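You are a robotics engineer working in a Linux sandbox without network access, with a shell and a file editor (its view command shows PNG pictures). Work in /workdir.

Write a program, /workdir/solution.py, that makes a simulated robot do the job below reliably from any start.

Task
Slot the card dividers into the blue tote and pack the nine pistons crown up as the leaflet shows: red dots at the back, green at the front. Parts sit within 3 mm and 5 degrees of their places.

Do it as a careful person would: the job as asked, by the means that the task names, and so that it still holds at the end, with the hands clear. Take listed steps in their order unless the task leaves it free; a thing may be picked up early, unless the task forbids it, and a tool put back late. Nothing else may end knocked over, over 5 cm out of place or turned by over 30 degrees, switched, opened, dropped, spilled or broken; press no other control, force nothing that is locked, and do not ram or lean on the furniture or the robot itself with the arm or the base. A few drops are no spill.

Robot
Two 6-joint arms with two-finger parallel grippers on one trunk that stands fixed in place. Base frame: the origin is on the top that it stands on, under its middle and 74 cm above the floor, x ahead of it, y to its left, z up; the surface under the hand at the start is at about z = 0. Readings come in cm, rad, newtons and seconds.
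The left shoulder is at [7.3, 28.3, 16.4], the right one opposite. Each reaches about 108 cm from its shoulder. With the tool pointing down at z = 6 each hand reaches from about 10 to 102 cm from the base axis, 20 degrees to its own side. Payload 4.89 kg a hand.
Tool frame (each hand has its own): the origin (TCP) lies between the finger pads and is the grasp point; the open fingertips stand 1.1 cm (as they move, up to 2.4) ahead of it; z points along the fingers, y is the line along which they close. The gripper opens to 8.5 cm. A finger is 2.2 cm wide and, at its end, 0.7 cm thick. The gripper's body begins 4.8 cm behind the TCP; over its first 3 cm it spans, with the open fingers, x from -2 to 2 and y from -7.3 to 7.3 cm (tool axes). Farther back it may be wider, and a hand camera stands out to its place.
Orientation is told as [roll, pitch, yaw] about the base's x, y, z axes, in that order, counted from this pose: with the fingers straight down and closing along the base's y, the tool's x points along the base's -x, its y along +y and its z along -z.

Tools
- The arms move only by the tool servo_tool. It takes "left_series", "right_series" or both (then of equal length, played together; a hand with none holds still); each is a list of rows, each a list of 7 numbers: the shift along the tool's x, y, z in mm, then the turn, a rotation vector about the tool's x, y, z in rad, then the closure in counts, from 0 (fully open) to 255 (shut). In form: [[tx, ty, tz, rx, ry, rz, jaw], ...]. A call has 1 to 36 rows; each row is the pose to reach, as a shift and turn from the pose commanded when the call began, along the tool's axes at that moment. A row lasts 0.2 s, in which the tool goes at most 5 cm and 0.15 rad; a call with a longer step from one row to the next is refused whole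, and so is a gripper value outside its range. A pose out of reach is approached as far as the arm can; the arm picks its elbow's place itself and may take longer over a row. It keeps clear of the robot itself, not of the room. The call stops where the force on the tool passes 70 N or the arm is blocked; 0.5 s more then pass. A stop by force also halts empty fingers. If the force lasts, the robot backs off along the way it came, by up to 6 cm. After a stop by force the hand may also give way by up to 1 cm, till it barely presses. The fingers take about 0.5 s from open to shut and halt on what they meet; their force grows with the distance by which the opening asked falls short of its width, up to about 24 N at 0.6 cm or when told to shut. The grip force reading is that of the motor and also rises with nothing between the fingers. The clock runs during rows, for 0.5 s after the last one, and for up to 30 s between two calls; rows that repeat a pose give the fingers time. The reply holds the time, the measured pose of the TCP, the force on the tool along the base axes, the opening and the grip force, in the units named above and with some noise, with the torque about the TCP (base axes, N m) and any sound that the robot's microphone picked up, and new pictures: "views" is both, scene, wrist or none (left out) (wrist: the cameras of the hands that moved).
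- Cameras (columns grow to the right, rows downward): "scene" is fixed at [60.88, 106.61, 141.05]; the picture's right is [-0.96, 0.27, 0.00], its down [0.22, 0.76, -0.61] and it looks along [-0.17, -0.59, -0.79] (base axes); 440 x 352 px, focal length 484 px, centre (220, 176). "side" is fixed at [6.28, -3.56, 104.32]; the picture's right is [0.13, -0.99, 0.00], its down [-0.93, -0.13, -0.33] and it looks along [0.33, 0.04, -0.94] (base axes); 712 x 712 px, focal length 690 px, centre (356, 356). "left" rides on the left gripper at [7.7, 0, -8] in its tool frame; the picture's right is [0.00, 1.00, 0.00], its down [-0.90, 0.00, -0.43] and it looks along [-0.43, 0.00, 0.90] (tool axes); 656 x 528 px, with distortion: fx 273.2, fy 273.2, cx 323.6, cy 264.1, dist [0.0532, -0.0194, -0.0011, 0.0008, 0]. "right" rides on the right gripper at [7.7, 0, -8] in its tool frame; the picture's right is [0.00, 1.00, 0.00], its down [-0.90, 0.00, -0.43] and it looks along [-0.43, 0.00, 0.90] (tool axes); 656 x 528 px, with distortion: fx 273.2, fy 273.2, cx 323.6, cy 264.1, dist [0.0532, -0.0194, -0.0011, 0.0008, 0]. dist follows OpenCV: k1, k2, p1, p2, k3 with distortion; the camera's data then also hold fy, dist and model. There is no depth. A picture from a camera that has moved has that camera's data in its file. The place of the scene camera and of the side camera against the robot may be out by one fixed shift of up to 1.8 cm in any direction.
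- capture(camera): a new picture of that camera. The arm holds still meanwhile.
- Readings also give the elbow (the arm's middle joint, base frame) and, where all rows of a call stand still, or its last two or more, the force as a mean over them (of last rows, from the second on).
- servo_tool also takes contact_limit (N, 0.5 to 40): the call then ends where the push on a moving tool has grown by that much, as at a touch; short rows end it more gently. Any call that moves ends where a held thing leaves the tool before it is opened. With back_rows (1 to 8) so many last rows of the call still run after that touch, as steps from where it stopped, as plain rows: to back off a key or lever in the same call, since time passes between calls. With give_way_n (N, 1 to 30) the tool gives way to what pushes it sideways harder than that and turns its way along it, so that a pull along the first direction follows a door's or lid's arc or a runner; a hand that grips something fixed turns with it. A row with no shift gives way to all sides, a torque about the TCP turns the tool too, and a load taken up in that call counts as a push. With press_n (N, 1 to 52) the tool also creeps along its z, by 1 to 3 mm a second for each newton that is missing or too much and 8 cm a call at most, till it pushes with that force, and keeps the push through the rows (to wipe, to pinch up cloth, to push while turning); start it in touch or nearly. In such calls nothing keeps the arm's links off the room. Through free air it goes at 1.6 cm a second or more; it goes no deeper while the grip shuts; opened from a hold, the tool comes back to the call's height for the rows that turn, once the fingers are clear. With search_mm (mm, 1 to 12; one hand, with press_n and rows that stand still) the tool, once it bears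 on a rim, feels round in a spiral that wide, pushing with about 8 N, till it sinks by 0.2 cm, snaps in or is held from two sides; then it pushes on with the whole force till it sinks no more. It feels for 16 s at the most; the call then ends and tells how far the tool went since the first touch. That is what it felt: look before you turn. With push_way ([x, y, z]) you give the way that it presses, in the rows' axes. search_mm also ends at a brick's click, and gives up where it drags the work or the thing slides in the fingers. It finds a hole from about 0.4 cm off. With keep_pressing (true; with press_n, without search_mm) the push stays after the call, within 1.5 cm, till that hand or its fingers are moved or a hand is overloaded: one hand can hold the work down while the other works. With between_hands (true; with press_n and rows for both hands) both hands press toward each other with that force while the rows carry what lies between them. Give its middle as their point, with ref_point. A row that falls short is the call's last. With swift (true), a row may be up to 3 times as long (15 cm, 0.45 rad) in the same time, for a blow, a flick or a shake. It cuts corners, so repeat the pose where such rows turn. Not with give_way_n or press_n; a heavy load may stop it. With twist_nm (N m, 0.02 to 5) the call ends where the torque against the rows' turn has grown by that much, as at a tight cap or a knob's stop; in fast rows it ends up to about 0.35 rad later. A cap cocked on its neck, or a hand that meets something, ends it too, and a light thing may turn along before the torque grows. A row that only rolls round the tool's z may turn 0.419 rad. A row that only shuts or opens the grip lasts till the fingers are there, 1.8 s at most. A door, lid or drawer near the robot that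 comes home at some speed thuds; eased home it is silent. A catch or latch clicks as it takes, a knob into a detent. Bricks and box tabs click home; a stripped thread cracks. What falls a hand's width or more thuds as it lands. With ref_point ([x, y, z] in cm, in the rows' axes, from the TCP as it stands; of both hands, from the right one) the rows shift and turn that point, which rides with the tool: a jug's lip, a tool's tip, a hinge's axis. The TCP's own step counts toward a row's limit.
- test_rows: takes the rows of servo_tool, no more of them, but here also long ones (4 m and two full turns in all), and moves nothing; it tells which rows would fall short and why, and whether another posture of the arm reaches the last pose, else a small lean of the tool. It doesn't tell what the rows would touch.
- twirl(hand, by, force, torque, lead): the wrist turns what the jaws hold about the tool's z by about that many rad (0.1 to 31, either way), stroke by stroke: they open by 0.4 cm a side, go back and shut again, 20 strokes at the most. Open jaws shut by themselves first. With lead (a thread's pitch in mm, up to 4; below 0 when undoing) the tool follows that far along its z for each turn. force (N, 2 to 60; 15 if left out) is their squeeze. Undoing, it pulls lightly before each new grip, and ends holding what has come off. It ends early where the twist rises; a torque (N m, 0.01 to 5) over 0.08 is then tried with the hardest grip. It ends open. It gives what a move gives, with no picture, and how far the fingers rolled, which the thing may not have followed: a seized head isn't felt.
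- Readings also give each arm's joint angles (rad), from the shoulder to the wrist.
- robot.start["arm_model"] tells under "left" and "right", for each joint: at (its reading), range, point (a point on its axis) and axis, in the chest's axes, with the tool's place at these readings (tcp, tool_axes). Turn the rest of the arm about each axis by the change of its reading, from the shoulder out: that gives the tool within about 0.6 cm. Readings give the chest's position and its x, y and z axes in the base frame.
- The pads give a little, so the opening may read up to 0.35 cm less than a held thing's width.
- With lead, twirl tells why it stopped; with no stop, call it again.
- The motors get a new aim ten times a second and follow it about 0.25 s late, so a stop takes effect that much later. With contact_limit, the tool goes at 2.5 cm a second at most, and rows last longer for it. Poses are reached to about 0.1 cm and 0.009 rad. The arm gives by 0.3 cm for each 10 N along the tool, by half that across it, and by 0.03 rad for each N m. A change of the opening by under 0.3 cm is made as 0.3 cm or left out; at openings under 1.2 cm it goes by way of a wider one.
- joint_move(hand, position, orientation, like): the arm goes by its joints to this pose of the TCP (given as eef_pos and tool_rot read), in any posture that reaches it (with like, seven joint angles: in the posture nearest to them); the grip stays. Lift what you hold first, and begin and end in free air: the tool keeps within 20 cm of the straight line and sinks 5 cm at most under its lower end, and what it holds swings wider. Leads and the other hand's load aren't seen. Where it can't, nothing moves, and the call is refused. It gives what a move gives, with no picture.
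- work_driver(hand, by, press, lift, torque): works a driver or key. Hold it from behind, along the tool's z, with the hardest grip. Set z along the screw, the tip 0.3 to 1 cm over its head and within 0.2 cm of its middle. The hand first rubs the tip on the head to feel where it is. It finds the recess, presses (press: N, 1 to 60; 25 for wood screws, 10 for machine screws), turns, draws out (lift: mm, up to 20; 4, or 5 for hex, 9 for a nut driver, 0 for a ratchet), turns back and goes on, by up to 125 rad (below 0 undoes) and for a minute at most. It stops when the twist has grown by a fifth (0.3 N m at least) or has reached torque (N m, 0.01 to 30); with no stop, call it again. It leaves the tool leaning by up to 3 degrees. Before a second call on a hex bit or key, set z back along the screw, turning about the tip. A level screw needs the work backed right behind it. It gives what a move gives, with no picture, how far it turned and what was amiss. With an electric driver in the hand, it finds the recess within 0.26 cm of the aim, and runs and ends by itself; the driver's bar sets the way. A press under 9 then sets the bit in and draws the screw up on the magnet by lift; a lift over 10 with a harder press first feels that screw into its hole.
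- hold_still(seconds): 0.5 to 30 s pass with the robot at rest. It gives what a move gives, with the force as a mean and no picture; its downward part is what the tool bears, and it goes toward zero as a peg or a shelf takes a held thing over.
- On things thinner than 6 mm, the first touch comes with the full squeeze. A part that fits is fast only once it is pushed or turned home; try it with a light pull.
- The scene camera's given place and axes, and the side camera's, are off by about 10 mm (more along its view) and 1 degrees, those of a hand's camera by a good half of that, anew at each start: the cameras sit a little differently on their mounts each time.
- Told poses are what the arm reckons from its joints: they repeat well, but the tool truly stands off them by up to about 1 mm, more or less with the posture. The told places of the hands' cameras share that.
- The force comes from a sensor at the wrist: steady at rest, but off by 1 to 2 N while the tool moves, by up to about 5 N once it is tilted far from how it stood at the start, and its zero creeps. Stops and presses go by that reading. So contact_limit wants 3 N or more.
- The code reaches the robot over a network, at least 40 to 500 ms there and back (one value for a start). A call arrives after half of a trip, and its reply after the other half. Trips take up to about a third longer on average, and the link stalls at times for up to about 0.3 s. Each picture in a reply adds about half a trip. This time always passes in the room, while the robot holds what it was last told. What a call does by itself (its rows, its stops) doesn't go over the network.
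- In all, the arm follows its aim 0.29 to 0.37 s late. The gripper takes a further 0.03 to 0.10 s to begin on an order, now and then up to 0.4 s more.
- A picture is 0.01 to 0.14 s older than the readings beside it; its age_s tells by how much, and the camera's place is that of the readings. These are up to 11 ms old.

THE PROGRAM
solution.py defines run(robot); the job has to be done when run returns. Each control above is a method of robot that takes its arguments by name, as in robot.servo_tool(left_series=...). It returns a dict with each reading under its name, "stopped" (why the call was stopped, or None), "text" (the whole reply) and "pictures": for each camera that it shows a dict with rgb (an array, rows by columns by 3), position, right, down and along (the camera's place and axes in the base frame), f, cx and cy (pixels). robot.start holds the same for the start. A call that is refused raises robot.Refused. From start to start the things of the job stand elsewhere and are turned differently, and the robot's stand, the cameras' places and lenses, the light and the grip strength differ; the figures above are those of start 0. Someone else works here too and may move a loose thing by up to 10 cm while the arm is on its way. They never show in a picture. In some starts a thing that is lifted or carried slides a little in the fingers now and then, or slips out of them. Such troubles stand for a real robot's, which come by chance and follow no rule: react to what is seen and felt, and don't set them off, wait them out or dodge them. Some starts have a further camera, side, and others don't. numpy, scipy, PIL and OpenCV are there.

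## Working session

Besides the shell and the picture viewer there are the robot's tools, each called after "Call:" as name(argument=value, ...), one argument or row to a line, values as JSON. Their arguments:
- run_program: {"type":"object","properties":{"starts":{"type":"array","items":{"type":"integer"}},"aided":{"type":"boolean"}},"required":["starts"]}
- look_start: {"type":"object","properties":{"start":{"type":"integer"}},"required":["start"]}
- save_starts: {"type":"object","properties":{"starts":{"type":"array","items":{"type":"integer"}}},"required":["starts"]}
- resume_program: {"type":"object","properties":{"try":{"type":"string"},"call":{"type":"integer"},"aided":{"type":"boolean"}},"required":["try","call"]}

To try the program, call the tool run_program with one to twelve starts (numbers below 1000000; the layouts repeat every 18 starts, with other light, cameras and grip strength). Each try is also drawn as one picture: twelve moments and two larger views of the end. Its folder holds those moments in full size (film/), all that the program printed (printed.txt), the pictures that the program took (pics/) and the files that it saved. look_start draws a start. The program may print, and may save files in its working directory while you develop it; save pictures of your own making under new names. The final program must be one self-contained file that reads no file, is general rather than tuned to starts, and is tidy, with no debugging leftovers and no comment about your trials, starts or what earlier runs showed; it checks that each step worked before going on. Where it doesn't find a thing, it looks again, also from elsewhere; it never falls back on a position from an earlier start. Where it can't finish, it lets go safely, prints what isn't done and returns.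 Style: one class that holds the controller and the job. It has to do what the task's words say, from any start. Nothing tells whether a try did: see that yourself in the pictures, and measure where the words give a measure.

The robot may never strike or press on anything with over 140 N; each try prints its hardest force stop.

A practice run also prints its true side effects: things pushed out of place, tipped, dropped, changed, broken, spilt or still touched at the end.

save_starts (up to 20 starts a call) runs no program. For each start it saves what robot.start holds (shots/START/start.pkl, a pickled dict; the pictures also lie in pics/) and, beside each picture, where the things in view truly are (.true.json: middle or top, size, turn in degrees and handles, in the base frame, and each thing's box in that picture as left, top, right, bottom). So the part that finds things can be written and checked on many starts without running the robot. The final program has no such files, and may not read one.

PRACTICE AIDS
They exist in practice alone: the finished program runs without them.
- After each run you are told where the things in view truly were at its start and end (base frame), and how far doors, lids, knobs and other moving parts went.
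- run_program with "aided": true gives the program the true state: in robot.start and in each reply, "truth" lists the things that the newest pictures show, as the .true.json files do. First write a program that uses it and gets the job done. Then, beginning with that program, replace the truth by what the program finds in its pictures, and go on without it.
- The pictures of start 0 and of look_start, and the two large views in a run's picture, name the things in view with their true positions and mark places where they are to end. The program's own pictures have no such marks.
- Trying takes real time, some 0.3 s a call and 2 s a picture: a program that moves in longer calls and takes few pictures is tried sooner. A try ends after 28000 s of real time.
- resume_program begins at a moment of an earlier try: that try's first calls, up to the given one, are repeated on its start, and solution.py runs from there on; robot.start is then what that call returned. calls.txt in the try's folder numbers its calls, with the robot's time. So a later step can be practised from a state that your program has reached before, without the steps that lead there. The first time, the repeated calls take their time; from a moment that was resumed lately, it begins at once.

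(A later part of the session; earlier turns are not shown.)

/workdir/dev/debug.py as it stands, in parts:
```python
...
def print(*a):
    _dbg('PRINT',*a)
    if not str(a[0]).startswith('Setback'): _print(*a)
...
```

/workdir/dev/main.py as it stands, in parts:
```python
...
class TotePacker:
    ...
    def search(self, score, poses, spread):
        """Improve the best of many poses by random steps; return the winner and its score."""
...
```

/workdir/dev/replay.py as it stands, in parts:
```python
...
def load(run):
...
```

```bash
cd /workdir; grep -c "^   test" runs/025_start10/debug.txt; grep -v "^   test" runs/025_start10/debug.txt | cut -c1-220 | uniq | head -60
```

```text
14
   [182] look: ODD [('red-do', [13.8, -28.0, 2.8], 72.0, 90, [-1.1, 6.7])]
   [191] survey: [('r', 32.3, 43.8), ('y', 16.7, 36.6), ('y', 40.0, -11.4), ('g', 31.9, -12.1), ('y', 36.8, -21.4), ('g', 40.8, -32.5), ('g', 27.7, -24.5)] None [ 44.824 -29.396] [ -9.5 -58. ]
STEP pick_piston
   [202] search: [ 12.656 -27.656   2.775  -0.007   1.591   2.802] 0.78
   [202] see_fallen: [ 11.522 -27.264   2.751   0.      1.591   2.809]
   [202] look_for_pistons: [ 18.57 -30.09] missing 0
   [206] park: left
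PRINT Setback: the right arm has no way to its goal.
STEP pick_piston
   [217] park: right
   [229] feel: False short [-0.032  0.021  0.025 -0.003 -0.001  0.004] [2.2, -1.9, -0.5]
STEP g
   [234] feel: True short [ 0.13   0.     0.318 -0.012  0.009 -0.007] [-1.8, -1.2, 3.2]
   [238] stand_piston: [ 20.12  -32.      3.45   -0.011   1.009   0.351]
STEP pick_piston
   [247] look_for_pistons: [ 20.12 -32.  ] missing 0
   [251] feel: False short [-0.042 -0.045 -0.021  0.002  0.    -0.002] [0.3, -0.6, 0.5]
   [253] fit_held: left red [ 0.021  0.002 -0.79  -0.002 -0.    -0.   ] 5.62 err [ 0.01  0.01 -0.  ] red-do 0
   [253] fit_held: left red [ 0.067  0.004 -0.847 -0.006 -0.009 -0.   ] 5.62 err [ 0.05 -0.05 -0.06] red-do 0
STEP pack_piston
   [257] view_tote: [28.884  4.253  0.004]
   [257] fit_held: left red [ 0.066  0.016 -0.801 -0.004 -0.008 -0.   ] 5.54 err [ 0.01 -0.08 -0.07] red-do 0
   [260] feel: True short [ 0.04  -0.053  0.456  0.002 -0.002  0.001] [0.2, -0.7, 0.9]
STEP pick_piston
   [267] feel: False short [-0.07  -0.006 -0.075 -0.    -0.002 -0.006] [-0.4, -0.2, 0.6]
   [269] fit_held: left red [-0.2    0.044 -1.033  0.001 -0.248  0.005] 5.51 err [ 0.08 -0.01 -0.  ] red-do 0
   [269] fit_held: left red [-0.207  0.045 -1.018  0.    -0.234  0.005] 5.51 err [0.05 0.01 0.01] red-do 0
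PRINT real time 69 cpu 9 calls 270 []
```

```bash
cd /workdir; python dev/mk.py; cat > dev/chk.py <<'E'
# judge the end state from the last truth of an aided run, and list troubles
import sys,pickle,numpy as np,glob,re
def judge(T):
    g=lambda n:[t for t in T if n in t['name']]
    if not g('blue'): return 'no tote'
    t=g('blue')[0]; c=np.array(t['centre'][:2]); a=np.radians(t['yaw']+90); R=np.array([[np.cos(a),-np.sin(a)],[np.sin(a),np.cos(a)]])
    worst=0; n=0
    for p in g('dot'):
        l=(np.array(p['centre'][:2])-c)@R; x={'r':6.4,'y':0,'g':-6.4}[p['name'][0]]
        e=np.linalg.norm([l[0]-x,l[1]-6.4*np.clip(np.round(l[1]/6.4),-1,1),p['centre'][2]-2.8]); ok=e<0.36 and p['tilt']<5; n+=ok
        if ok: worst=max(worst,e)
    m=0
    for p in g('card'):
        l=np.sort(np.abs((np.array(p['centre'][:2])-c)@R)); e=np.linalg.norm([l[0],l[1]-3.2,p['centre'][2]-2.1]); m+=e<0.3 and min(p['tilt'],180-p['tilt'])<5
    return f'cards {m} pistons {n} worst {worst:.2f}'
for d in sorted(sys.argv[1:],key=lambda d:int(d.split('start')[-1])):
    log=pickle.load(open(d+'/log.pkl','rb')); T=[r['truth'] for n,name,kw,r in log if name=='capture' and r.get('truth')]
    L=open(d+'/debug.txt').read().split('\n')
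    print('==',d[5:],judge(T[-1]) if T else '', 'calls',len(log),'failed tests',sum(l.startswith('   test') for l in L))
    last=None
    for l in L:
        m=re.search(r'fit_held.*err \[([^\]]*)\]',l)
        if (l.startswith('PRINT') and 'real time' not in l and 'Done' not in l) or l.startswith('   !!') or 'ODD' in l or 'SOUND' in l or 'Error' in l or 'hardest' in l or 'INJECT' in l or 'see_fallen' in l or (m and max(abs(float(x)) for x in m[1].split())>0.3):
            s=l.strip().replace('PRINT ','')[:210]
            if s!=last: print('    ',s)
            last=s
E
```

```text
(no output)
```

Call:
run_program(
  starts=[18,19,20,21,22,23,24,25,26,27,28,29],
  aided=true,
)

```text
start 18: the program ran to its end; ended at 849 s after 506 calls; force stops 0; side effects: none; picture: runs/026_start18/film.png
truly, at the start (base frame, cm): blue piston tote middle [28.2, -0.1, 1.9], turned -86.0 degrees; card divider middle [34.7, 25.9, 2.3], turned -90.0 degrees; card divider middle [34.7, 22.3, 2.3], turned -90.0 degrees; card divider middle [34.7, 18.7, 2.3], turned -90.0 degrees; card divider middle [34.7, 15.1, 2.3], turned -90.0 degrees; red-dot piston middle [19.1, -16.8, 2.4], turned -51.0 degrees; red-dot piston middle [43.2, 37.4, 2.4], turned -43.0 degrees; red-dot piston middle [25.4, -39.9, 2.4], turned -14.0 degrees; yellow-dot piston middle [36.7, -26.5, 2.4], turned 51.0 degrees; yellow-dot piston middle [44.9, -8.9, 2.4], turned 81.0 degrees; yellow-dot piston middle [30.6, 35.5, 2.4], turned -102.0 degrees; green-dot piston middle [35.6, -17.0, 2.4], turned -146.0 degrees; green-dot piston middle [49.1, -35.6, 2.4], turned -95.0 degrees; green-dot piston middle [20.3, -27.8, 2.4], turned 93.0 degrees; tote leaflet middle [62.8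, -3.9, 13.3], turned -92.0 degrees; divider rest middle [34.7, 20.5, 1.0], turned -90.0 degrees
truly, at the end (base frame, cm): blue piston tote middle [27.9, 0.0, 1.9], turned -86.0 degrees; card divider middle [31.1, 0.2, 2.1], turned -176.0 degrees; card divider middle [24.7, -0.3, 2.1], turned -176.0 degrees; card divider middle [27.7, 3.1, 2.1], turned -86.0 degrees; card divider middle [28.2, -3.2, 2.1], turned -85.0 degrees; red-dot piston middle [33.8, 6.8, 2.8], turned -47.0 degrees; red-dot piston middle [34.7, -6.0, 2.8], turned -39.0 degrees; red-dot piston middle [34.2, 0.4, 2.8], turned -9.0 degrees; yellow-dot piston middle [27.9, -0.1, 2.8], turned 56.0 degrees; yellow-dot piston middle [27.4, 6.3, 2.8], turned 86.0 degrees; yellow-dot piston middle [28.4, -6.3, 2.8], turned -97.0 degrees; green-dot piston middle [21.0, 5.8, 2.8], turned -142.0 degrees; green-dot piston middle [21.5, -0.5, 2.8], turned -92.0 degrees; green-dot piston middle [22.0, -6.9, 2.8], turned 98.0 degrees; divider rest middle [34.7, 20.4, 1.0], turned -90.0 degrees; tote leaflet middle [62.8, -3.9, 13.3], turned -92.0 degrees
Done: four dividers are slotted and nine pistons are packed.
real time 393 cpu 34 calls 506 []

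start 19: the program ran to its end; ended at 1200 s after 773 calls; force stops 0; side effects: none; picture: runs/026_start19/film.png
truly, at the start (base frame, cm): blue piston tote middle [33.3, 4.5, 1.9], turned -81.0 degrees; card divider middle [34.7, 30.9, 2.3], turned -90.0 degrees; card divider middle [34.7, 27.3, 2.3], turned -90.0 degrees; card divider middle [34.7, 23.7, 2.3], turned -90.0 degrees; card divider middle [34.7, 20.1, 2.3], turned -90.0 degrees; red-dot piston middle [19.7, -14.1, 2.4], turned -87.0 degrees; red-dot piston middle [42.0, 41.6, 2.4], turned -107.0 degrees; red-dot piston middle [17.9, -32.5, 2.4], turned 64.0 degrees; yellow-dot piston middle [36.7, -21.5, 2.4], turned 51.0 degrees; yellow-dot piston middle [47.9, -17.7, 2.4], turned 102.0 degrees; yellow-dot piston middle [32.0, 41.5, 2.4], turned 22.0 degrees; green-dot piston middle [37.7, -11.6, 2.4], turned -169.0 degrees; green-dot piston middle [47.1, -29.9, 2.4], turned -127.0 degrees; green-dot piston middle [20.7, -23.6, 2.4], turned -100.0 degrees; tote leaflet middle [62.7, 3.4, 13.3], turned -91.0 degrees; divider rest middle [34.7, 25.5, 1.0], turned -90.0 degrees
truly, at the end (base frame, cm): blue piston tote middle [33.1, 4.6, 1.9], turned -81.0 degrees; card divider middle [36.3, 5.1, 2.1], turned -171.0 degrees; card divider middle [29.9, 4.1, 2.1], turned -171.0 degrees; card divider middle [32.6, 7.8, 2.1], turned -81.0 degrees; card divider middle [33.6, 1.4, 2.1], turned -81.0 degrees; red-dot piston middle [26.4, -19.3, 2.4], turned 84.0 degrees; red-dot piston middle [40.3, -0.8, 2.8], turned -113.0 degrees; red-dot piston middle [38.4, 11.9, 2.8], turned 73.0 degrees; yellow-dot piston middle [36.7, -21.5, 2.4], turned 51.0 degrees; yellow-dot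 piston middle [47.9, -17.7, 2.4], turned 102.0 degrees; yellow-dot piston middle [32.0, 41.5, 2.4], turned 22.0 degrees; green-dot piston middle [37.7, -11.6, 2.4], turned -169.0 degrees; green-dot piston middle [47.1, -29.9, 2.4], turned -127.0 degrees; green-dot piston middle [20.7, -23.6, 2.4], turned -100.0 degrees; tote leaflet middle [64.3, 3.7, 13.3], turned -93.0 degrees
Not done: 0 of the dividers and 7 of the pistons are not in their places.
real time 566 cpu 111 calls 773 ['hardest press of base, trunk or arm so far: 38 N']

start 20: the program ran to its end; ended at 5 s after 2 calls; force stops 0; side effects: none; picture: runs/026_start20/film.png
truly, at the start (base frame, cm): blue piston tote middle [28.7, -4.9, 1.9], turned -89.0 degrees; card divider middle [29.7, 20.9, 2.3], turned -90.0 degrees; card divider middle [29.7, 17.3, 2.3], turned -90.0 degrees; card divider middle [29.7, 13.7, 2.3], turned -90.0 degrees; card divider middle [29.7, 10.1, 2.3], turned -90.0 degrees; red-dot piston middle [20.2, -21.7, 2.4], turned 123.0 degrees; red-dot piston middle [35.7, 29.2, 2.4], turned -58.0 degrees; red-dot piston middle [20.6, -42.5, 2.4], turned 16.0 degrees; yellow-dot piston middle [31.7, -31.5, 2.4], turned 51.0 degrees; yellow-dot piston middle [40.8, -27.5, 2.4], turned 86.0 degrees; yellow-dot piston middle [11.2, 28.3, 2.4], turned 134.0 degrees; green-dot piston middle [31.8, -21.5, 2.4], turned -165.0 degrees; green-dot piston middle [32.8, -43.5, 2.4], turned -109.0 degrees; green-dot piston middle [9.4, -18.9, 2.4], turned -43.0 degrees; tote leaflet middle [55.7, -2.7, 13.3], turned -90.0 degrees; divider rest middle [29.7, 15.5, 1.0], turned -90.0 degrees
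truly, at the end (base frame, cm): blue piston tote middle [28.7, -4.9, 1.9], turned -89.0 degrees; card divider middle [29.7, 20.9, 2.3], turned -90.0 degrees; card divider middle [29.7, 17.3, 2.3], turned -90.0 degrees; card divider middle [29.7, 13.7, 2.3], turned -90.0 degrees; card divider middle [29.7, 10.1, 2.3], turned -90.0 degrees; red-dot piston middle [20.2, -21.7, 2.4], turned 123.0 degrees; red-dot piston middle [35.7, 29.2, 2.4], turned -58.0 degrees; red-dot piston middle [20.6, -42.5, 2.4], turned 16.0 degrees; yellow-dot piston middle [31.7, -31.5, 2.4], turned 51.0 degrees; yellow-dot piston middle [40.8, -27.5, 2.4], turned 86.0 degrees; yellow-dot piston middle [11.2, 28.3, 2.4], turned 134.0 degrees; green-dot piston middle [31.8, -21.5, 2.4], turned -165.0 degrees; green-dot piston middle [32.8, -43.5, 2.4], turned -109.0 degrees; green-dot piston middle [9.4, -18.9, 2.4], turned -43.0 degrees; tote leaflet middle [55.7, -2.7, 13.3], turned -90.0 degrees
Not done: 4 of the dividers and 9 of the pistons are not in their places.
real time 1 cpu 0 calls 2 []

start 21: the program ran to its end; ended at 563 s after 320 calls; force stops 0; side effects: none; picture: runs/026_start21/film.png
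truly, at the start (base frame, cm): blue piston tote middle [28.8, -0.9, 1.9], turned -85.0 degrees; card divider middle [33.8, 25.5, 2.3], turned -90.0 degrees; card divider middle [33.8, 21.9, 2.3], turned -90.0 degrees; card divider middle [33.8, 18.3, 2.3], turned -90.0 degrees; card divider middle [33.8, 14.7, 2.3], turned -90.0 degrees; red-dot piston middle [27.2, -16.5, 2.4], turned -89.0 degrees; red-dot piston middle [38.8, 37.2, 2.4], turned -71.0 degrees; red-dot piston middle [14.9, -26.5, 2.4], turned -20.0 degrees; yellow-dot piston middle [36.7, -26.5, 2.4], turned 51.0 degrees; yellow-dot piston middle [46.6, -21.9, 2.4], turned 92.0 degrees; yellow-dot piston middle [24.3, 38.5, 2.4], turned 119.0 degrees; green-dot piston middle [38.5, -16.6, 2.4], turned -170.0 degrees; green-dot piston middle [26.0, -36.6, 2.4], turned -108.0 degrees; green-dot piston middle [23.4, -25.4, 2.4], turned -84.0 degrees; tote leaflet middle [60.3, 7.6, 13.3], turned -90.0 degrees; divider rest middle [33.8, 20.1, 1.0], turned -90.0 degrees
truly, at the end (base frame, cm): blue piston tote middle [28.6, -0.8, 1.9], turned -85.0 degrees; card divider middle [31.8, -0.4, 2.1], turned -175.0 degrees; card divider middle [25.4, -1.1, 2.1], turned -175.0 degrees; card divider middle [28.3, 2.4, 2.1], turned -85.0 degrees; card divider middle [28.9, -3.9, 2.1], turned -85.0 degrees; red-dot piston middle [34.4, 6.1, 2.8], turned -84.0 degrees; red-dot piston middle [35.6, -6.6, 2.8], turned -68.0 degrees; red-dot piston middle [35.0, -0.2, 2.8], turned -15.0 degrees; yellow-dot piston middle [28.7, -0.8, 2.8], turned 56.0 degrees; yellow-dot piston middle [28.1, 5.6, 2.8], turned 82.0 degrees; yellow-dot piston middle [28.9, -6.9, 2.8], turned 125.0 degrees; green-dot piston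 middle [21.7, 5.0, 2.8], turned -165.0 degrees; green-dot piston middle [22.8, -7.7, 2.8], turned -102.0 degrees; green-dot piston middle [22.2, -1.4, 2.8], turned -75.0 degrees; tote leaflet middle [60.3, 7.6, 13.3], turned -90.0 degrees; divider rest middle [33.8, 20.3, 1.0], turned -91.0 degrees
Done: four dividers are slotted and nine pistons are packed.
real time 264 cpu 14 calls 320 []

start 22: the program ran to its end; ended at 5 s after 2 calls; force stops 0; side effects: none; picture: runs/026_start22/film.png
truly, at the start (base frame, cm): blue piston tote middle [31.7, -6.7, 1.9], turned -97.0 degrees; card divider middle [29.4, 20.1, 2.3], turned -89.0 degrees; card divider middle [29.5, 16.5, 2.3], turned -89.0 degrees; card divider middle [29.6, 12.9, 2.3], turned -89.0 degrees; card divider middle [29.7, 9.3, 2.3], turned -89.0 degrees; red-dot piston middle [13.2, -18.8, 2.4], turned -105.0 degrees; red-dot piston middle [39.0, 31.1, 2.4], turned -63.0 degrees; red-dot piston middle [12.8, -29.1, 2.4], turned -30.0 degrees; yellow-dot piston middle [36.6, -32.7, 2.4], turned 59.0 degrees; yellow-dot piston middle [40.2, -23.1, 2.4], turned 96.0 degrees; yellow-dot piston middle [11.1, 26.0, 2.4], turned 155.0 degrees; green-dot piston middle [30.9, -23.9, 2.4], turned -180.0 degrees; green-dot piston middle [23.6, -41.2, 2.4], turned 155.0 degrees; green-dot piston middle [24.4, -32.5, 2.4], turned -95.0 degrees; tote leaflet middle [56.8, 0.3, 13.3], turned -87.0 degrees; divider rest middle [29.5, 14.7, 1.0], turned -89.0 degrees
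truly, at the end (base frame, cm): blue piston tote middle [31.7, -6.7, 1.9], turned -97.0 degrees; card divider middle [29.4, 20.1, 2.3], turned -89.0 degrees; card divider middle [29.5, 16.5, 2.3], turned -89.0 degrees; card divider middle [29.6, 12.9, 2.3], turned -89.0 degrees; card divider middle [29.7, 9.3, 2.3], turned -89.0 degrees; red-dot piston middle [13.2, -18.8, 2.4], turned -105.0 degrees; red-dot piston middle [39.0, 31.1, 2.4], turned -63.0 degrees; red-dot piston middle [12.8, -29.1, 2.4], turned -30.0 degrees; yellow-dot piston middle [36.6, -32.7, 2.4], turned 59.0 degrees; yellow-dot piston middle [40.2, -23.1, 2.4], turned 96.0 degrees; yellow-dot piston middle [11.1, 26.0, 2.4], turned 155.0 degrees; green-dot piston middle [30.9, -23.9, 2.4], turned -180.0 degrees; green-dot piston middle [23.6, -41.2, 2.4], turned 155.0 degrees; green-dot piston middle [24.4, -32.5, 2.4], turned -95.0 degrees; tote leaflet middle [56.8, 0.3, 13.3], turned -87.0 degrees
Not done: 4 of the dividers and 9 of the pistons are not in their places.
real time 1 cpu 0 calls 2 []

start 23: the program ran to its end; ended at 4 s after 2 calls; force stops 0; side effects: none; picture: runs/026_start23/film.png
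truly, at the start (base frame, cm): blue piston tote middle [28.6, 0.3, 1.9], turned -93.0 degrees; card divider middle [34.7, 25.9, 2.3], turned -90.0 degrees; card divider middle [34.7, 22.3, 2.3], turned -90.0 degrees; card divider middle [34.7, 18.7, 2.3], turned -90.0 degrees; card divider middle [34.7, 15.1, 2.3], turned -90.0 degrees; red-dot piston middle [20.0, -18.0, 2.4], turned -90.0 degrees; red-dot piston middle [45.6, 34.5, 2.4], turned -30.0 degrees; red-dot piston middle [22.3, -35.8, 2.4], turned -172.0 degrees; yellow-dot piston middle [36.7, -26.5, 2.4], turned 51.0 degrees; yellow-dot piston middle [46.3, -22.9, 2.4], turned 75.0 degrees; yellow-dot piston middle [20.1, 35.3, 2.4], turned 123.0 degrees; green-dot piston middle [36.6, -16.9, 2.4], turned 171.0 degrees; green-dot piston middle [46.9, -35.6, 2.4], turned -170.0 degrees; green-dot piston middle [20.0, -25.6, 2.4], turned -79.0 degrees; tote leaflet middle [62.1, -2.8, 13.3], turned -91.0 degrees; divider rest middle [34.7, 20.5, 1.0], turned -90.0 degrees
truly, at the end (base frame, cm): blue piston tote middle [28.6, 0.3, 1.9], turned -93.0 degrees; card divider middle [34.7, 25.9, 2.3], turned -90.0 degrees; card divider middle [34.7, 22.3, 2.3], turned -90.0 degrees; card divider middle [34.7, 18.7, 2.3], turned -90.0 degrees; card divider middle [34.7, 15.1, 2.3], turned -90.0 degrees; red-dot piston middle [20.0, -18.0, 2.4], turned -90.0 degrees; red-dot piston middle [45.6, 34.5, 2.4], turned -30.0 degrees; red-dot piston middle [22.3, -35.8, 2.4], turned -172.0 degrees; yellow-dot piston middle [36.7, -26.5, 2.4], turned 51.0 degrees; yellow-dot piston middle [46.3, -22.9, 2.4], turned 75.0 degrees; yellow-dot piston middle [20.1, 35.3, 2.4], turned 123.0 degrees; green-dot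 piston middle [36.6, -16.9, 2.4], turned 171.0 degrees; green-dot piston middle [46.9, -35.6, 2.4], turned -170.0 degrees; green-dot piston middle [20.0, -25.6, 2.4], turned -79.0 degrees; tote leaflet middle [62.1, -2.8, 13.3], turned -91.0 degrees; divider rest middle [34.7, 20.5, 1.0], turned -90.0 degrees
Not done: 4 of the dividers and 9 of the pistons are not in their places.
real time 1 cpu 0 calls 2 []

start 24: the program ran to its end; ended at 121 s after 162 calls; force stops 0; side effects: none; picture: runs/026_start24/film.png
truly, at the start (base frame, cm): blue piston tote middle [24.1, -5.9, 1.9], turned 85.0 degrees; card divider middle [29.7, 20.9, 2.3], turned -90.0 degrees; card divider middle [29.7, 17.3, 2.3], turned -90.0 degrees; card divider middle [29.7, 13.7, 2.3], turned -90.0 degrees; card divider middle [29.7, 10.1, 2.3], turned -90.0 degrees; red-dot piston middle [23.0, -22.6, 2.4], turned -97.0 degrees; red-dot piston middle [39.8, 31.8, 2.4], turned -69.0 degrees; red-dot piston middle [22.3, -44.9, 2.4], turned -17.0 degrees; yellow-dot piston middle [33.4, -31.4, 2.4], turned 60.0 degrees; yellow-dot piston middle [40.8, -20.1, 2.4], turned 132.0 degrees; yellow-dot piston middle [18.0, 32.3, 2.4], turned 171.0 degrees; green-dot piston middle [32.1, -21.4, 2.4], turned -173.0 degrees; green-dot piston middle [36.7, -40.7, 2.4], turned -120.0 degrees; green-dot piston middle [14.0, -22.2, 2.4], turned -104.0 degrees; tote leaflet middle [57.7, -8.5, 13.3], turned -91.0 degrees; divider rest middle [29.7, 15.5, 1.0], turned -90.0 degrees
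truly, at the end (base frame, cm): blue piston tote middle [24.1, -5.9, 1.9], turned 85.0 degrees; card divider middle [29.7, 20.9, 2.3], turned -90.0 degrees; card divider middle [29.7, 17.3, 2.3], turned -90.0 degrees; card divider middle [29.7, 13.7, 2.3], turned -90.0 degrees; card divider middle [29.7, 10.1, 2.3], turned -90.0 degrees; red-dot piston middle [23.0, -22.6, 2.4], turned -97.0 degrees; red-dot piston middle [39.8, 31.8, 2.4], turned -69.0 degrees; red-dot piston middle [22.3, -44.9, 2.4], turned -17.0 degrees; yellow-dot piston middle [33.4, -31.4, 2.4], turned 60.0 degrees; yellow-dot piston middle [40.8, -20.1, 2.4], turned 132.0 degrees; yellow-dot piston middle [18.0, 32.3, 2.4], turned 171.0 degrees; green-dot piston middle [32.1, -21.4, 2.4], turned -173.0 degrees; green-dot piston middle [36.7, -40.7, 2.4], turned -120.0 degrees; green-dot piston middle [14.0, -22.2, 2.4], turned -104.0 degrees; divider rest middle [29.7, 15.5, 1.0], turned -90.0 degrees; tote leaflet middle [57.7, -8.5, 13.3], turned -91.0 degrees
Not done: 4 of the dividers and 9 of the pistons are not in their places.
real time 55 cpu 3 calls 162 []

start 25: the program ran to its end; ended at 710 s after 353 calls; force stops 0; side effects: none; picture: runs/026_start25/film.png
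truly, at the start (base frame, cm): blue piston tote middle [29.8, -0.4, 1.9], turned -88.0 degrees; card divider middle [34.7, 25.9, 2.3], turned -90.0 degrees; card divider middle [34.7, 22.3, 2.3], turned -90.0 degrees; card divider middle [34.7, 18.7, 2.3], turned -90.0 degrees; card divider middle [34.7, 15.1, 2.3], turned -90.0 degrees; red-dot piston middle [21.9, -16.8, 2.4], turned -72.0 degrees; red-dot piston middle [51.9, 35.3, 2.4], turned 16.0 degrees; red-dot piston middle [21.3, -37.4, 2.4], turned 21.0 degrees; yellow-dot piston middle [36.7, -26.5, 2.4], turned 51.0 degrees; yellow-dot piston middle [45.4, -6.5, 2.4], turned -83.0 degrees; yellow-dot piston middle [17.3, 28.5, 2.4], turned 143.0 degrees; green-dot piston middle [34.4, -16.9, 2.4], turned -73.0 degrees; green-dot piston middle [45.6, -32.2, 2.4], turned -116.0 degrees; green-dot piston middle [17.4, -25.5, 2.4], turned -86.0 degrees; tote leaflet middle [62.5, -0.3, 13.3], turned -89.0 degrees; divider rest middle [34.7, 20.5, 1.0], turned -90.0 degrees
truly, at the end (base frame, cm): blue piston tote middle [29.7, -0.3, 1.9], turned -88.0 degrees; card divider middle [32.8, -0.2, 2.1], turned -178.0 degrees; card divider middle [26.4, -0.5, 2.1], turned -178.0 degrees; card divider middle [29.5, 2.9, 2.1], turned -88.0 degrees; card divider middle [29.8, -3.5, 2.1], turned -88.0 degrees; red-dot piston middle [35.8, 6.3, 2.8], turned -70.0 degrees; red-dot piston middle [36.3, -6.5, 2.8], turned 17.0 degrees; red-dot piston middle [36.0, -0.1, 2.8], turned 38.0 degrees; yellow-dot piston middle [29.7, -0.4, 2.8], turned 53.0 degrees; yellow-dot piston middle [29.4, 6.0, 2.8], turned -81.0 degrees; yellow-dot piston middle [17.4, 28.3, 2.4], turned 143.0 degrees; green-dot piston middle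 [34.4, -16.9, 2.4], turned -73.0 degrees; green-dot piston middle [45.6, -32.2, 2.4], turned -116.0 degrees; green-dot piston middle [17.4, -25.5, 2.4], turned -86.0 degrees; tote leaflet middle [62.5, -0.3, 13.3], turned -89.0 degrees
Not done: 0 of the dividers and 4 of the pistons are not in their places.
real time 310 cpu 12 calls 353 []

start 26: the program ran to its end; ended at 912 s after 583 calls; force stops 0; side effects: none; picture: runs/026_start26/film.png
truly, at the start (base frame, cm): blue piston tote middle [20.4, 9.4, 1.9], turned -86.0 degrees; card divider middle [24.7, 35.9, 2.3], turned -90.0 degrees; card divider middle [24.7, 32.3, 2.3], turned -90.0 degrees; card divider middle [24.7, 28.7, 2.3], turned -90.0 degrees; card divider middle [24.7, 25.1, 2.3], turned -90.0 degrees; red-dot piston middle [16.9, -5.6, 2.4], turned -177.0 degrees; red-dot piston middle [40.7, 36.9, 2.4], turned -15.0 degrees; red-dot piston middle [11.4, -26.6, 2.4], turned -9.0 degrees; yellow-dot piston middle [26.7, -16.5, 2.4], turned 51.0 degrees; yellow-dot piston middle [35.9, 0.6, 2.4], turned 89.0 degrees; yellow-dot piston middle [20.6, 45.8, 2.4], turned 143.0 degrees; green-dot piston middle [26.9, -6.9, 2.4], turned 154.0 degrees; green-dot piston middle [36.4, -22.2, 2.4], turned -97.0 degrees; green-dot piston middle [8.5, -11.5, 2.4], turned -93.0 degrees; tote leaflet middle [52.0, -1.2, 13.3], turned -90.0 degrees; divider rest middle [24.7, 30.5, 1.0], turned -90.0 degrees
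truly, at the end (base frame, cm): blue piston tote middle [20.2, 9.4, 1.9], turned -86.0 degrees; card divider middle [23.4, 9.6, 2.1], turned 4.0 degrees; card divider middle [17.0, 9.2, 2.1], turned 4.0 degrees; card divider middle [20.0, 12.6, 2.1], turned -86.0 degrees; card divider middle [20.4, 6.2, 2.1], turned -86.0 degrees; red-dot piston middle [26.2, 16.2, 2.8], turned -142.0 degrees; red-dot piston middle [27.0, 3.5, 2.8], turned -26.0 degrees; red-dot piston middle [26.6, 9.8, 2.8], turned -9.0 degrees; yellow-dot piston middle [20.1, 9.4, 2.8], turned 54.0 degrees; yellow-dot piston middle [19.9, 15.7, 2.8], turned 92.0 degrees; yellow-dot piston middle [20.5, 3.0, 2.8], turned 60.0 degrees; green-dot piston middle [13.4, 15.4, 2.8], turned 143.0 degrees; green-dot piston middle [13.8, 8.9, 2.8], turned -88.0 degrees; green-dot piston middle [14.2, 2.6, 2.8], turned 150.0 degrees; tote leaflet middle [52.0, -1.2, 13.3], turned -90.0 degrees; divider rest middle [24.7, 30.6, 1.0], turned -91.0 degrees
Not done: 0 of the dividers and 0 of the pistons are not in their places.
real time 434 cpu 38 calls 583 []

start 27: the program ran to its end; ended at 799 s after 528 calls; force stops 0; side effects: none; picture: runs/026_start27/film.png
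truly, at the start (base frame, cm): blue piston tote middle [30.4, 0.1, 1.9], turned -85.0 degrees; card divider middle [34.7, 25.9, 2.3], turned -90.0 degrees; card divider middle [34.7, 22.3, 2.3], turned -90.0 degrees; card divider middle [34.7, 18.7, 2.3], turned -90.0 degrees; card divider middle [34.7, 15.1, 2.3], turned -90.0 degrees; red-dot piston middle [24.0, -18.3, 2.4], turned -102.0 degrees; red-dot piston middle [49.0, 31.4, 2.4], turned -12.0 degrees; red-dot piston middle [24.7, -37.9, 2.4], turned 28.0 degrees; yellow-dot piston middle [40.8, -26.4, 2.4], turned 57.0 degrees; yellow-dot piston middle [45.7, -17.5, 2.4], turned 98.0 degrees; yellow-dot piston middle [15.5, 25.8, 2.4], turned 167.0 degrees; green-dot piston middle [34.9, -16.8, 2.4], turned -154.0 degrees; green-dot piston middle [41.2, -39.5, 2.4], turned -111.0 degrees; green-dot piston middle [30.6, -27.6, 2.4], turned -99.0 degrees; tote leaflet middle [60.7, -0.7, 13.3], turned -88.0 degrees; divider rest middle [34.7, 20.5, 1.0], turned -90.0 degrees
truly, at the end (base frame, cm): blue piston tote middle [30.1, 0.1, 1.9], turned -85.0 degrees; card divider middle [33.3, 0.3, 2.1], turned -175.0 degrees; card divider middle [26.9, -0.2, 2.1], turned -175.0 degrees; card divider middle [29.9, 3.2, 2.1], turned -85.0 degrees; card divider middle [30.4, -3.2, 2.1], turned -85.0 degrees; red-dot piston middle [36.1, 7.0, 2.8], turned -98.0 degrees; red-dot piston middle [37.0, -5.8, 2.8], turned -7.0 degrees; red-dot piston middle [36.5, 0.6, 2.8], turned 32.0 degrees; yellow-dot piston middle [30.2, 0.1, 2.8], turned 61.0 degrees; yellow-dot piston middle [29.3, 6.1, 2.8], turned 103.0 degrees; yellow-dot piston middle [30.6, -6.4, 2.8], turned 171.0 degrees; green-dot piston middle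 [23.2, 5.9, 2.8], turned -149.0 degrees; green-dot piston middle [24.3, -6.8, 2.8], turned -107.0 degrees; green-dot piston middle [23.8, -0.5, 2.8], turned -95.0 degrees; tote leaflet middle [60.7, -0.7, 13.3], turned -88.0 degrees
Done: four dividers are slotted and nine pistons are packed.
real time 375 cpu 31 calls 528 []

start 28: the program ran to its end; ended at 655 s after 334 calls; force stops 0; side effects: none; picture: runs/026_start28/film.png
truly, at the start (base frame, cm): 
truly, at the end (base frame, cm): blue piston tote middle [29.0, 4.4, 1.9], turned -90.0 degrees; card divider middle [32.2, 4.4, 2.1], turned 0.0 degrees; card divider middle [25.8, 4.4, 2.1], turned -180.0 degrees; card divider middle [29.0, 7.6, 2.1], turned -90.0 degrees; card divider middle [29.0, 1.2, 2.1], turned -90.0 degrees; red-dot piston middle [35.3, 10.8, 2.8], turned -34.0 degrees; red-dot piston middle [35.3, -1.9, 2.8], turned -55.0 degrees; red-dot piston middle [35.3, 4.4, 2.8], turned 10.0 degrees; yellow-dot piston middle [29.0, 4.4, 2.8], turned 66.0 degrees; yellow-dot piston middle [29.2, 11.0, 2.8], turned 98.0 degrees; yellow-dot piston middle [29.1, -2.1, 2.8], turned -107.0 degrees; green-dot piston middle [22.5, 10.7, 2.8], turned 178.0 degrees; green-dot piston middle [22.6, -2.1, 2.8], turned -89.0 degrees; green-dot piston middle [22.5, 4.3, 2.8], turned -74.0 degrees; tote leaflet middle [55.7, -4.7, 13.3], turned -92.0 degrees
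Done: four dividers are slotted and nine pistons are packed.
real time 296 cpu 15 calls 334 []

start 29: the program ran to its end; ended at 698 s after 384 calls; force stops 0; side effects: none; picture: runs/026_start29/film.png
truly, at the start (base frame, cm): blue piston tote middle [34.6, -1.0, 1.9], turned -86.0 degrees; card divider middle [34.9, 25.8, 2.3], turned -90.0 degrees; card divider middle [34.9, 22.2, 2.3], turned -90.0 degrees; card divider middle [34.9, 18.6, 2.3], turned -90.0 degrees; card divider middle [34.9, 15.0, 2.3], turned -90.0 degrees; red-dot piston middle [16.3, -12.4, 2.4], turned -120.0 degrees; red-dot piston middle [39.7, 35.0, 2.4], turned -59.0 degrees; red-dot piston middle [18.5, -29.7, 2.4], turned 27.0 degrees; yellow-dot piston middle [36.7, -26.0, 2.4], turned 68.0 degrees; yellow-dot piston middle [46.5, -16.5, 2.4], turned 98.0 degrees; yellow-dot piston middle [18.6, 28.9, 2.4], turned 121.0 degrees; green-dot piston middle [36.7, -17.5, 2.4], turned -169.0 degrees; green-dot piston middle [49.3, -30.9, 2.4], turned -118.0 degrees; green-dot piston middle [28.2, -26.9, 2.4], turned -76.0 degrees; tote leaflet middle [61.9, 2.1, 13.3], turned -93.0 degrees; divider rest middle [34.9, 20.4, 1.0], turned -90.0 degrees
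truly, at the end (base frame, cm): blue piston tote middle [34.2, -0.9, 1.9], turned -86.0 degrees; card divider middle [37.4, -0.7, 2.1], turned -176.0 degrees; card divider middle [31.0, -1.1, 2.1], turned -176.0 degrees; card divider middle [34.0, 2.3, 2.1], turned -86.0 degrees; card divider middle [34.5, -4.1, 2.1], turned -86.0 degrees; red-dot piston middle [40.1, 6.0, 2.8], turned -86.0 degrees; red-dot piston middle [40.9, -6.9, 2.8], turned -58.0 degrees; red-dot piston middle [40.5, -0.4, 2.8], turned 37.0 degrees; yellow-dot piston middle [34.2, -0.9, 2.8], turned 72.0 degrees; yellow-dot piston middle [33.8, 5.5, 2.8], turned 102.0 degrees; yellow-dot piston middle [34.6, -7.3, 2.8], turned 129.0 degrees; green-dot piston middle [27.4, 5.1, 2.8], turned -165.0 degrees; green-dot piston middle [27.8, -1.3, 2.8], turned -114.0 degrees; green-dot piston middle [28.3, -7.7, 2.8], turned -72.0 degrees; tote leaflet middle [61.9, 2.1, 13.3], turned -93.0 degrees; divider rest middle [34.9, 20.8, 1.0], turned -89.0 degrees
Done: four dividers are slotted and nine pistons are packed.
real time 310 cpu 16 calls 384 []
```

```bash
cd /workdir; python dev/chk.py runs/026_start*
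```

```text
== 026_start18 cards 4 pistons 9 worst 0.15 calls 506 failed tests 0
     Setback: no piston is in sight where a hand can take it.
== 026_start19 cards 4 pistons 2 worst 0.15 calls 773 failed tests 244
     !! 152 servo_tool stopped in row 8 (left hand): the held thing left the tool; the comman [32.66, 1.64, 12.47] [0.94, -18.51, 72.22]
     Setback: a move was cut short (stopped in row 8 (left hand): the held thing left the tool; the commanded pose is now the measured one).
     [165] see_fallen: None
     [181] look: ODD [('red-do', [26.4, -19.3, 2.4], 84.0, 180, [0.0, 4.8])]
     [218] see_fallen: [56.65  19.686  3.076  0.     1.393 -0.168]
     !! 220 servo_tool stopped in row 24 (left hand): the arm was blocked (hand on something  [54.69, 20.07, 12.97] [0.96, -18.51, 72.21]
     Setback: a move was cut short (stopped in row 24 (left hand): the arm was blocked (hand on something outside); the commanded pose is now the measured one).
     Setback: a finger met something on its way down.
     [261] see_fallen: None
     [279] see_fallen: None
     [310] see_fallen: None
     Setback: neither arm has room at [ 46. -44.  12.].
     [330] see_fallen: None
     [361] see_fallen: None
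     Setback: neither arm has room at [ 46. -44.  12.].
     [381] see_fallen: None
     [412] see_fallen: None
     Setback: neither arm has room at [ 46. -44.  12.].
     [432] see_fallen: None
     [463] see_fallen: None
     Setback: neither arm has room at [ 46. -44.  12.].
     [483] see_fallen: None
     [514] see_fallen: None
     Setback: neither arm has room at [ 46. -44.  12.].
     [534] see_fallen: None
     [565] see_fallen: None
     Setback: neither arm has room at [ 46. -44.  12.].
     [585] see_fallen: None
     [616] see_fallen: None
     Setback: neither arm has room at [ 46. -44.  12.].
     [636] see_fallen: None
     [667] see_fallen: None
     Setback: neither arm has room at [ 46. -44.  12.].
     [687] see_fallen: None
     [718] see_fallen: None
     Setback: neither arm has room at [ 46. -44.  12.].
     [738] see_fallen: None
     [769] see_fallen: None
     Setback: neither arm has room at [ 46. -44.  12.].
     Not done: 0 of the dividers and 7 of the pistons are not in their places.
     real time 566 cpu 111 calls 773 ['hardest press of base, trunk or arm so far: 38 N']
== 026_start20  calls 2 failed tests 0
     Setback: the right arm has no way to its goal.
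     Not done: 4 of the dividers and 9 of the pistons are not in their places.
== 026_start21 cards 4 pistons 8 worst 0.10 calls 320 failed tests 0
     !! 69 servo_tool stopped in row 5 (left hand): the held thing left the tool; the comman [32.78, 18.39, 8.8] [0.96, -18.5, 72.22]
     Setback: a move was cut short (stopped in row 5 (left hand): the held thing left the tool; the commanded pose is now the measured one).
== 026_start22  calls 2 failed tests 0
     Setback: the right arm has no way to its goal.
     Not done: 4 of the dividers and 9 of the pistons are not in their places.
== 026_start23  calls 2 failed tests 0
     Setback: the right arm has no way to its goal.
     Not done: 4 of the dividers and 9 of the pistons are not in their places.
== 026_start24 cards 0 pistons 0 worst 0.00 calls 162 failed tests 96
     Setback: the left arm has no way to its goal.
     Not done: 4 of the dividers and 9 of the pistons are not in their places.
== 026_start25 cards 4 pistons 5 worst 0.12 calls 353 failed tests 4
     Setback: the part is not between the fingers as it should be.
     Not done: 0 of the dividers and 4 of the pistons are not in their places.
== 026_start26 cards 4 pistons 9 worst 0.17 calls 583 failed tests 10
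     !! 288 servo_tool stopped in row 9 (right hand): the held thing left the tool; the comma [0.9, 18.37, 72.1] [23.47, -1.7, 12.5]
     Setback: a move was cut short (stopped in row 9 (right hand): the held thing left the tool; the commanded pose is now the measured one).
     Setback: no piston is in sight where a hand can take it.
     Not done: 0 of the dividers and 0 of the pistons are not in their places.
== 026_start27 cards 4 pistons 8 worst 0.19 calls 528 failed tests 0
     !! 45 servo_tool stopped in row 5 (left hand): the held thing left the tool; the comman [33.86, 15.06, 8.79] [0.9, -18.69, 72.07]
     Setback: a move was cut short (stopped in row 5 (left hand): the held thing left the tool; the commanded pose is now the measured one).
     Setback: the divider jammed.
     !! 97 servo_tool stopped in row 5 (left hand): the held thing left the tool; the comman [33.87, 18.56, 8.84] [0.9, -18.69, 72.07]
     Setback: a move was cut short (stopped in row 5 (left hand): the held thing left the tool; the commanded pose is now the measured one).
     [114] fit_held: left card [ 1.011 -0.032  0.332 -0.011 -0.002 -0.001] 0.29 err [ 0.15 -0.03  0.39] card d 1
     !! 135 servo_tool stopped in row 5 (left hand): the held thing left the tool; the comman [33.8, 22.04, 8.83] [0.9, -18.69, 72.07]
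     Setback: a move was cut short (stopped in row 5 (left hand): the held thing left the tool; the commanded pose is now the measured one).
     Setback: no piston is in sight where a hand can take it.
== 026_start28 cards 4 pistons 9 worst 0.28 calls 334 failed tests 2
     Setback: a finger met something on its way down.
== 026_start29 cards 4 pistons 9 worst 0.14 calls 384 failed tests 2
     [53] fit_held: left card [1.042 0.046 0.318 0.013 0.003 0.001] 0.29 err [0.13 0.07 0.56] card d 1
     Setback: the divider jammed.
     [62] fit_held: left card [ 1.038 -0.008  0.318  0.013  0.003 -0.001] 0.29 err [0.16 0.04 0.56] card d 1
     Setback: the fingers did not close on the part.
     !! 206 servo_tool stopped in row 6 (left hand): the held thing left the tool; the comman [18.59, -29.72, 12.46] [0.88, -18.54, 72.0]
     Setback: a move was cut short (stopped in row 6 (left hand): the held thing left the tool; the commanded pose is now the measured one).
     !! 295 servo_tool stopped in row 5 (right hand): the held thing left the tool; the comma [0.77, 18.5, 71.83] [18.62, 28.86, 12.47]
     Setback: a move was cut short (stopped in row 5 (right hand): the held thing left the tool; the commanded pose is now the measured one).
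```

```bash
cd /workdir; grep -v "^   test" runs/026_start27/debug.txt | grep -n -A3 -B0 "fit_held: .* yellow" | cut -c1-170 | head -50; echo; tail -30 runs/026_start27/debug.txt | cut -c1-200; echo; grep -v "^   test" runs/026_start21/debug.txt | grep -A2 "fit_held: .* yellow" | cut -c1-170
```

```text
94:   [241] fit_held: left yellow [ 0.022  0.026 -0.84   0.007 -0.002 -0.003] 5.59 err [ 0.09 -0.09  0.  ] yellow 0
95:   [241] fit_held: left yellow [ 0.051  0.025 -0.877  0.009 -0.009 -0.003] 5.59 err [ 0.12 -0.12 -0.04] yellow 0
96-   [245] view_tote: [30.267  0.051  0.078]
97:   [245] fit_held: left yellow [ 0.082  0.029 -0.904  0.007 -0.011 -0.003] 5.59 err [ 0.16 -0.06 -0.07] yellow 0
98-   [248] feel: True short [ 0.015 -0.024  0.373 -0.004  0.001 -0.001] [0.4, 0.0, 0.6]
99-   [255] feel: False short [-0.073  0.018 -0.051 -0.002 -0.002 -0.002] [0.5, 0.2, 0.3]
100:   [257] fit_held: left yellow [ 0.027  0.035 -0.77  -0.    -0.005  0.002] 5.57 err [ 0.15 -0.1   0.  ] yellow 0
101:   [257] fit_held: left yellow [ 0.078  0.034 -0.834  0.001 -0.013  0.002] 5.57 err [ 0.2  -0.15 -0.06] yellow 0
102-   [261] view_tote: [30.261 -0.002  0.08 ]
103:   [261] fit_held: left yellow [ 0.078  0.018 -0.834  0.    -0.013  0.002] 5.57 err [ 0.22 -0.1  -0.03] yellow 0
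104-   [264] feel: True short [ 0.039  0.002  0.45  -0.    -0.001 -0.   ] [1.0, -0.3, 0.1]
105-   [270] park: left
106-   [286] calibrate: right [ 0.105 -0.356  0.59  -0.009 -0.014  0.003] [30.069  0.096  0.     0.     0.     0.08 ]
--
108:   [292] fit_held: right yellow [ 0.004  0.099 -0.77  -0.     0.005 -0.004] 5.57 err [-0.04  0.09 -0.  ] yellow 0
109:   [292] fit_held: right yellow [ 0.1    0.085 -0.883 -0.004  0.    -0.004] 5.57 err [ 0.05  0.15 -0.11] yellow 0
110-   [296] view_tote: [30.075  0.114  0.079]
111:   [296] fit_held: right yellow [ 0.12   0.105 -0.858  0.001 -0.005 -0.004] 5.57 err [-0.    0.11 -0.05] yellow 0
112-   [299] feel: True short [-0.054 -0.01   0.444 -0.001 -0.002  0.003] [0.5, 0.7, 0.9]
113-   [306] feel: False short [ 0.005  0.014 -0.021  0.002  0.002  0.002] [-0.2, 0.8, 0.7]
114-   [308] fit_held: right green [-0.019  0.08  -0.79  -0.002 -0.002 -0.002] 5.59 err [-0.08  0.08  0.  ] green- 0

   [416] survey: [] [34.959 19.965  4.     0.     0.    -0.003] [ 50.441 -22.951] [ -4.5 -63. ]
PRINT Setback: no piston is in sight where a hand can take it.
   [421] view_tote: [30.08   0.118  0.08 ]
   [424] view_tote: [30.066  0.103  0.08 ]
   [433] survey: [] [34.959 19.965  4.     0.     0.    -0.003] [ 50.347 -22.853] [ -4.5 -63. ]
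PRINT Setback: no piston is in sight where a hand can take it.
   [438] view_tote: [30.058  0.092  0.08 ]
   [441] view_tote: [30.066  0.135  0.08 ]
   [450] survey: [] [34.959 19.965  4.     0.     0.    -0.003] [ 50.418 -22.918] [ -4.5 -63. ]
PRINT Setback: no piston is in sight where a hand can take it.
   [455] view_tote: [30.064  0.1    0.08 ]
   [458] view_tote: [30.08   0.111  0.08 ]
   [467] survey: [] [34.959 19.965  4.     0.     0.    -0.003] [ 50.436 -22.927] [ -4.5 -63. ]
PRINT Setback: no piston is in sight where a hand can take it.
   [472] view_tote: [30.072  0.128  0.08 ]
   [475] view_tote: [30.054  0.133  0.08 ]
   [484] survey: [] [34.959 19.965  4.     0.     0.    -0.003] [ 50.517 -22.927] [ -4.5 -63. ]
PRINT Setback: no piston is in sight where a hand can take it.
   [489] view_tote: [30.083  0.117  0.08 ]
   [492] view_tote: [30.066  0.116  0.08 ]
   [501] survey: [] [34.959 19.965  4.     0.     0.    -0.003] [ 50.416 -22.776] [ -4.5 -63. ]
PRINT Setback: no piston is in sight where a hand can take it.
   [506] view_tote: [30.094  0.108  0.08 ]
   [509] view_tote: [30.057  0.12   0.08 ]
   [518] survey: [] [34.959 19.965  4.     0.     0.    -0.003] [ 50.403 -22.912] [ -4.5 -63. ]
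PRINT Setback: no piston is in sight where a hand can take it.
   [523] view_tote: [30.062  0.104  0.08 ]
   [526] view_tote: [30.079  0.125  0.08 ]
PRINT Done: four dividers are slotted and nine pistons are packed.
PRINT real time 375 cpu 31 calls 528 []

   [199] fit_held: left yellow [-0.015  0.037 -0.89   0.002  0.005  0.   ] 5.53 err [-0.04  0.13 -0.  ] yellow 0
   [199] fit_held: left yellow [ 0.031  0.035 -0.948  0.001  0.     0.   ] 5.53 err [ 0.01  0.09 -0.06] yellow 0
   [203] view_tote: [28.574 -0.733  0.09 ]
   [203] fit_held: left yellow [ 0.033  0.021 -0.918 -0.    -0.001  0.   ] 5.53 err [-0.01  0.03  0.02] yellow 0
   [206] feel: True short [ 0.018 -0.029  0.461 -0.001 -0.001 -0.002] [0.9, -0.6, 0.7]
   [213] feel: False short [ 0.056 -0.023  0.039  0.003  0.    -0.002] [0.7, -0.9, 0.1]
   [215] fit_held: left yellow [-0.106  0.081 -0.84   0.     0.002  0.002] 5.56 err [ 0.    0.16 -0.  ] yellow 0
   [215] fit_held: left yellow [-0.049  0.08  -0.915 -0.001 -0.002  0.002] 5.56 err [ 0.05  0.11 -0.08] yellow 0
   [219] view_tote: [28.599 -0.697  0.09 ]
   [219] fit_held: left yellow [-0.062  0.06  -0.909 -0.001 -0.005  0.002] 5.56 err [ 0.01  0.04 -0.02] yellow 0
   [222] feel: True short [ 0.038 -0.019  0.446 -0.003  0.003  0.001] [0.5, -1.0, 0.6]
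   [228] park: left
--
   [250] fit_held: right yellow [-0.011  0.06  -0.89  -0.    -0.002  0.   ] 5.6 err [-0.08  0.03  0.  ] yellow 0
   [250] fit_held: right yellow [ 0.041  0.057 -0.956 -0.003 -0.005  0.   ] 5.6 err [-0.03  0.07 -0.07] yellow 0
   [254] view_tote: [28.564 -0.781  0.092]
   [254] fit_held: right yellow [ 0.021  0.069 -0.975 -0.002 -0.008  0.   ] 5.6 err [-0.03  0.11 -0.1 ] yellow 0
   [257] feel: True short [-0.048  0.021  0.411 -0.003 -0.    -0.004] [-0.1, -1.0, -0.4]
   [264] feel: False short [0.044 0.024 0.049 0.005 0.    0.004] [0.7, 1.1, -0.4]
```

```bash
cd /workdir; head -12 runs/026_start24/debug.txt | cut -c1-250; grep -n "not between" runs/026_start25/debug.txt | head -4; sed -n 84,96p runs/026_start25/debug.txt | cut -c1-200; grep survey runs/026_start19/debug.txt | head -3 | cut -c1-400; grep "search:" runs/026_start19/debug.txt | head -8
```

```text
   [5] park: right
   [20] calibrate: left [-0.28  -0.017 -0.034 -0.004  0.002 -0.004] [24.206 -5.863  0.     0.     0.    -0.077]
   [32] survey: [('r', 39.8, 31.9), ('y', 18.1, 32.4), ('y', 41.0, -20.0), ('r', 22.4, -44.9), ('r', 23.1, -22.6), ('y', 33.5, -31.4), ('g', 14.0, -22.1), ('g', 36.8, -40.7), ('g', 32.3, -21.3)] [29.727 15.305  4.     0.     0.    -0.004] [ 47.054 -3
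   [35] view_tote: [24.264 -5.868 -0.077]
   [39] view_tote: [24.146 -5.912 -0.078]
   [39] find_front: [24.146 -5.912  0.     0.     0.     3.064]
   test 40 left hand would fall short: row 25, 26, 27, 28, 29, 30 (row 25: joint 6 at its end (1 is at the shoulder); short by 0.4 cm and 2.827 rad; another post
   test 41 left hand would fall short: row 22, 23, 24, 25, 26, 27, 28, 29, 30 (row 22: joint 6 at its end (1 is at the shoulder); short by 0.3 cm and 2.967 rad; 
   test 42 left hand would fall short: row 25, 26, 27, 28, 29, 30 (row 25: joint 6 at its end (1 is at the shoulder); short by 0.3 cm and 2.862 rad; another post
   test 43 left hand would fall short: row 22, 23, 24, 25, 26, 27, 28, 29, 30 (row 22: joint 6 at its end (1 is at the shoulder); short by 0.5 cm and 2.95 rad; a
   test 44 left hand would fall short: row 25, 26, 27, 28, 29, 30 (row 25: joint 6 at its end (1 is at the shoulder); short by 0.2 cm and 2.897 rad; another post
   test 45 left hand would fall short: row 23, 24, 25, 26, 27, 28, 29, 30 (row 23: joint 6 at its end (1 is at the shoulder); short by 0.3 cm and 2.967 rad; anot
86:   [243] fit_held raised the part is not between the fingers as it should be
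87:PRINT Setback: the part is not between the fingers as it should be.
89:   [248] fit_held raised the part is not between the fingers as it should be
90:PRINT Setback: the part is not between the fingers as it should be.
   [239] fit_held: right yellow [ 0.017 -0.031 -0.844  0.003 -0.005 -0.002] 5.57 err [ 0.13  0.06 -0.01] yellow 0
   [243] view_tote: [29.758 -0.336  0.039]
   [243] fit_held raised the part is not between the fingers as it should be
PRINT Setback: the part is not between the fingers as it should be.
   [248] view_tote: [29.75  -0.346  0.039]
   [248] fit_held raised the part is not between the fingers as it should be
PRINT Setback: the part is not between the fingers as it should be.
   [253] view_tote: [29.74  -0.339  0.039]
   [253] fit_held raised the part is not between the fingers as it should be
PRINT Setback: the part is not between the fingers as it should be.
   [258] view_tote: [29.786 -0.362  0.039]
   [258] fit_held raised the part is not between the fingers as it should be
PRINT Setback: the part is not between the fingers as it should be.
   [32] survey: [('r', 20.0, -14.2), ('r', 42.0, 41.7), ('y', 32.0, 41.5), ('y', 48.2, -17.6), ('g', 38.0, -11.5), ('r', 18.0, -32.5), ('y', 36.8, -21.4), ('g', 20.7, -23.6), ('g', 47.2, -29.7)] [34.62  24.968  4.     0.     0.     0.006] [ 52.166 -21.894] [ -4.5 -58. ]
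   [209] survey: [('y', 32.0, 41.6), ('y', 48.2, -17.6), ('g', 38.0, -11.5), ('y', 36.8, -21.5), ('g', 20.8, -23.6), ('g', 47.2, -29.8)] [34.62  24.968  4.     0.     0.     0.006] None [ -4.5 -58. ]
   [270] survey: [('y', 47.9, -17.7), ('y', 36.7, -21.6), ('g', 20.6, -23.6), ('g', 47.1, -29.8), ('y', 31.9, 41.6), ('g', 37.7, -11.4)] [34.62  24.968  4.     0.     0.     0.006] [ 53.019 -19.143] [ -4.5 -58. ]
   [165] search: [36.313 -9.224  6.448 -0.111 -0.107 -0.096] 0.28
   [218] search: [55.486 19.883  2.865  0.143  1.391 -0.022] 0.43
   [261] search: [58.024 17.342  5.001 -0.057  1.158  3.027] 0.31
   [279] search: [ 54.923 -15.402   6.79    0.006   1.573   3.132] 0.29
   [310] search: [ 35.494 -13.097   5.914   0.129   0.11   -1.692] 0.37
   [330] search: [56.896 -8.964  6.28   0.021  1.131  2.57 ] 0.23
   [361] search: [ 35.166 -13.137   6.047   0.003  -0.173   1.106] 0.35
   [381] search: [ 56.729 -11.043   6.35   -0.081   1.678  -0.606] 0.21
```

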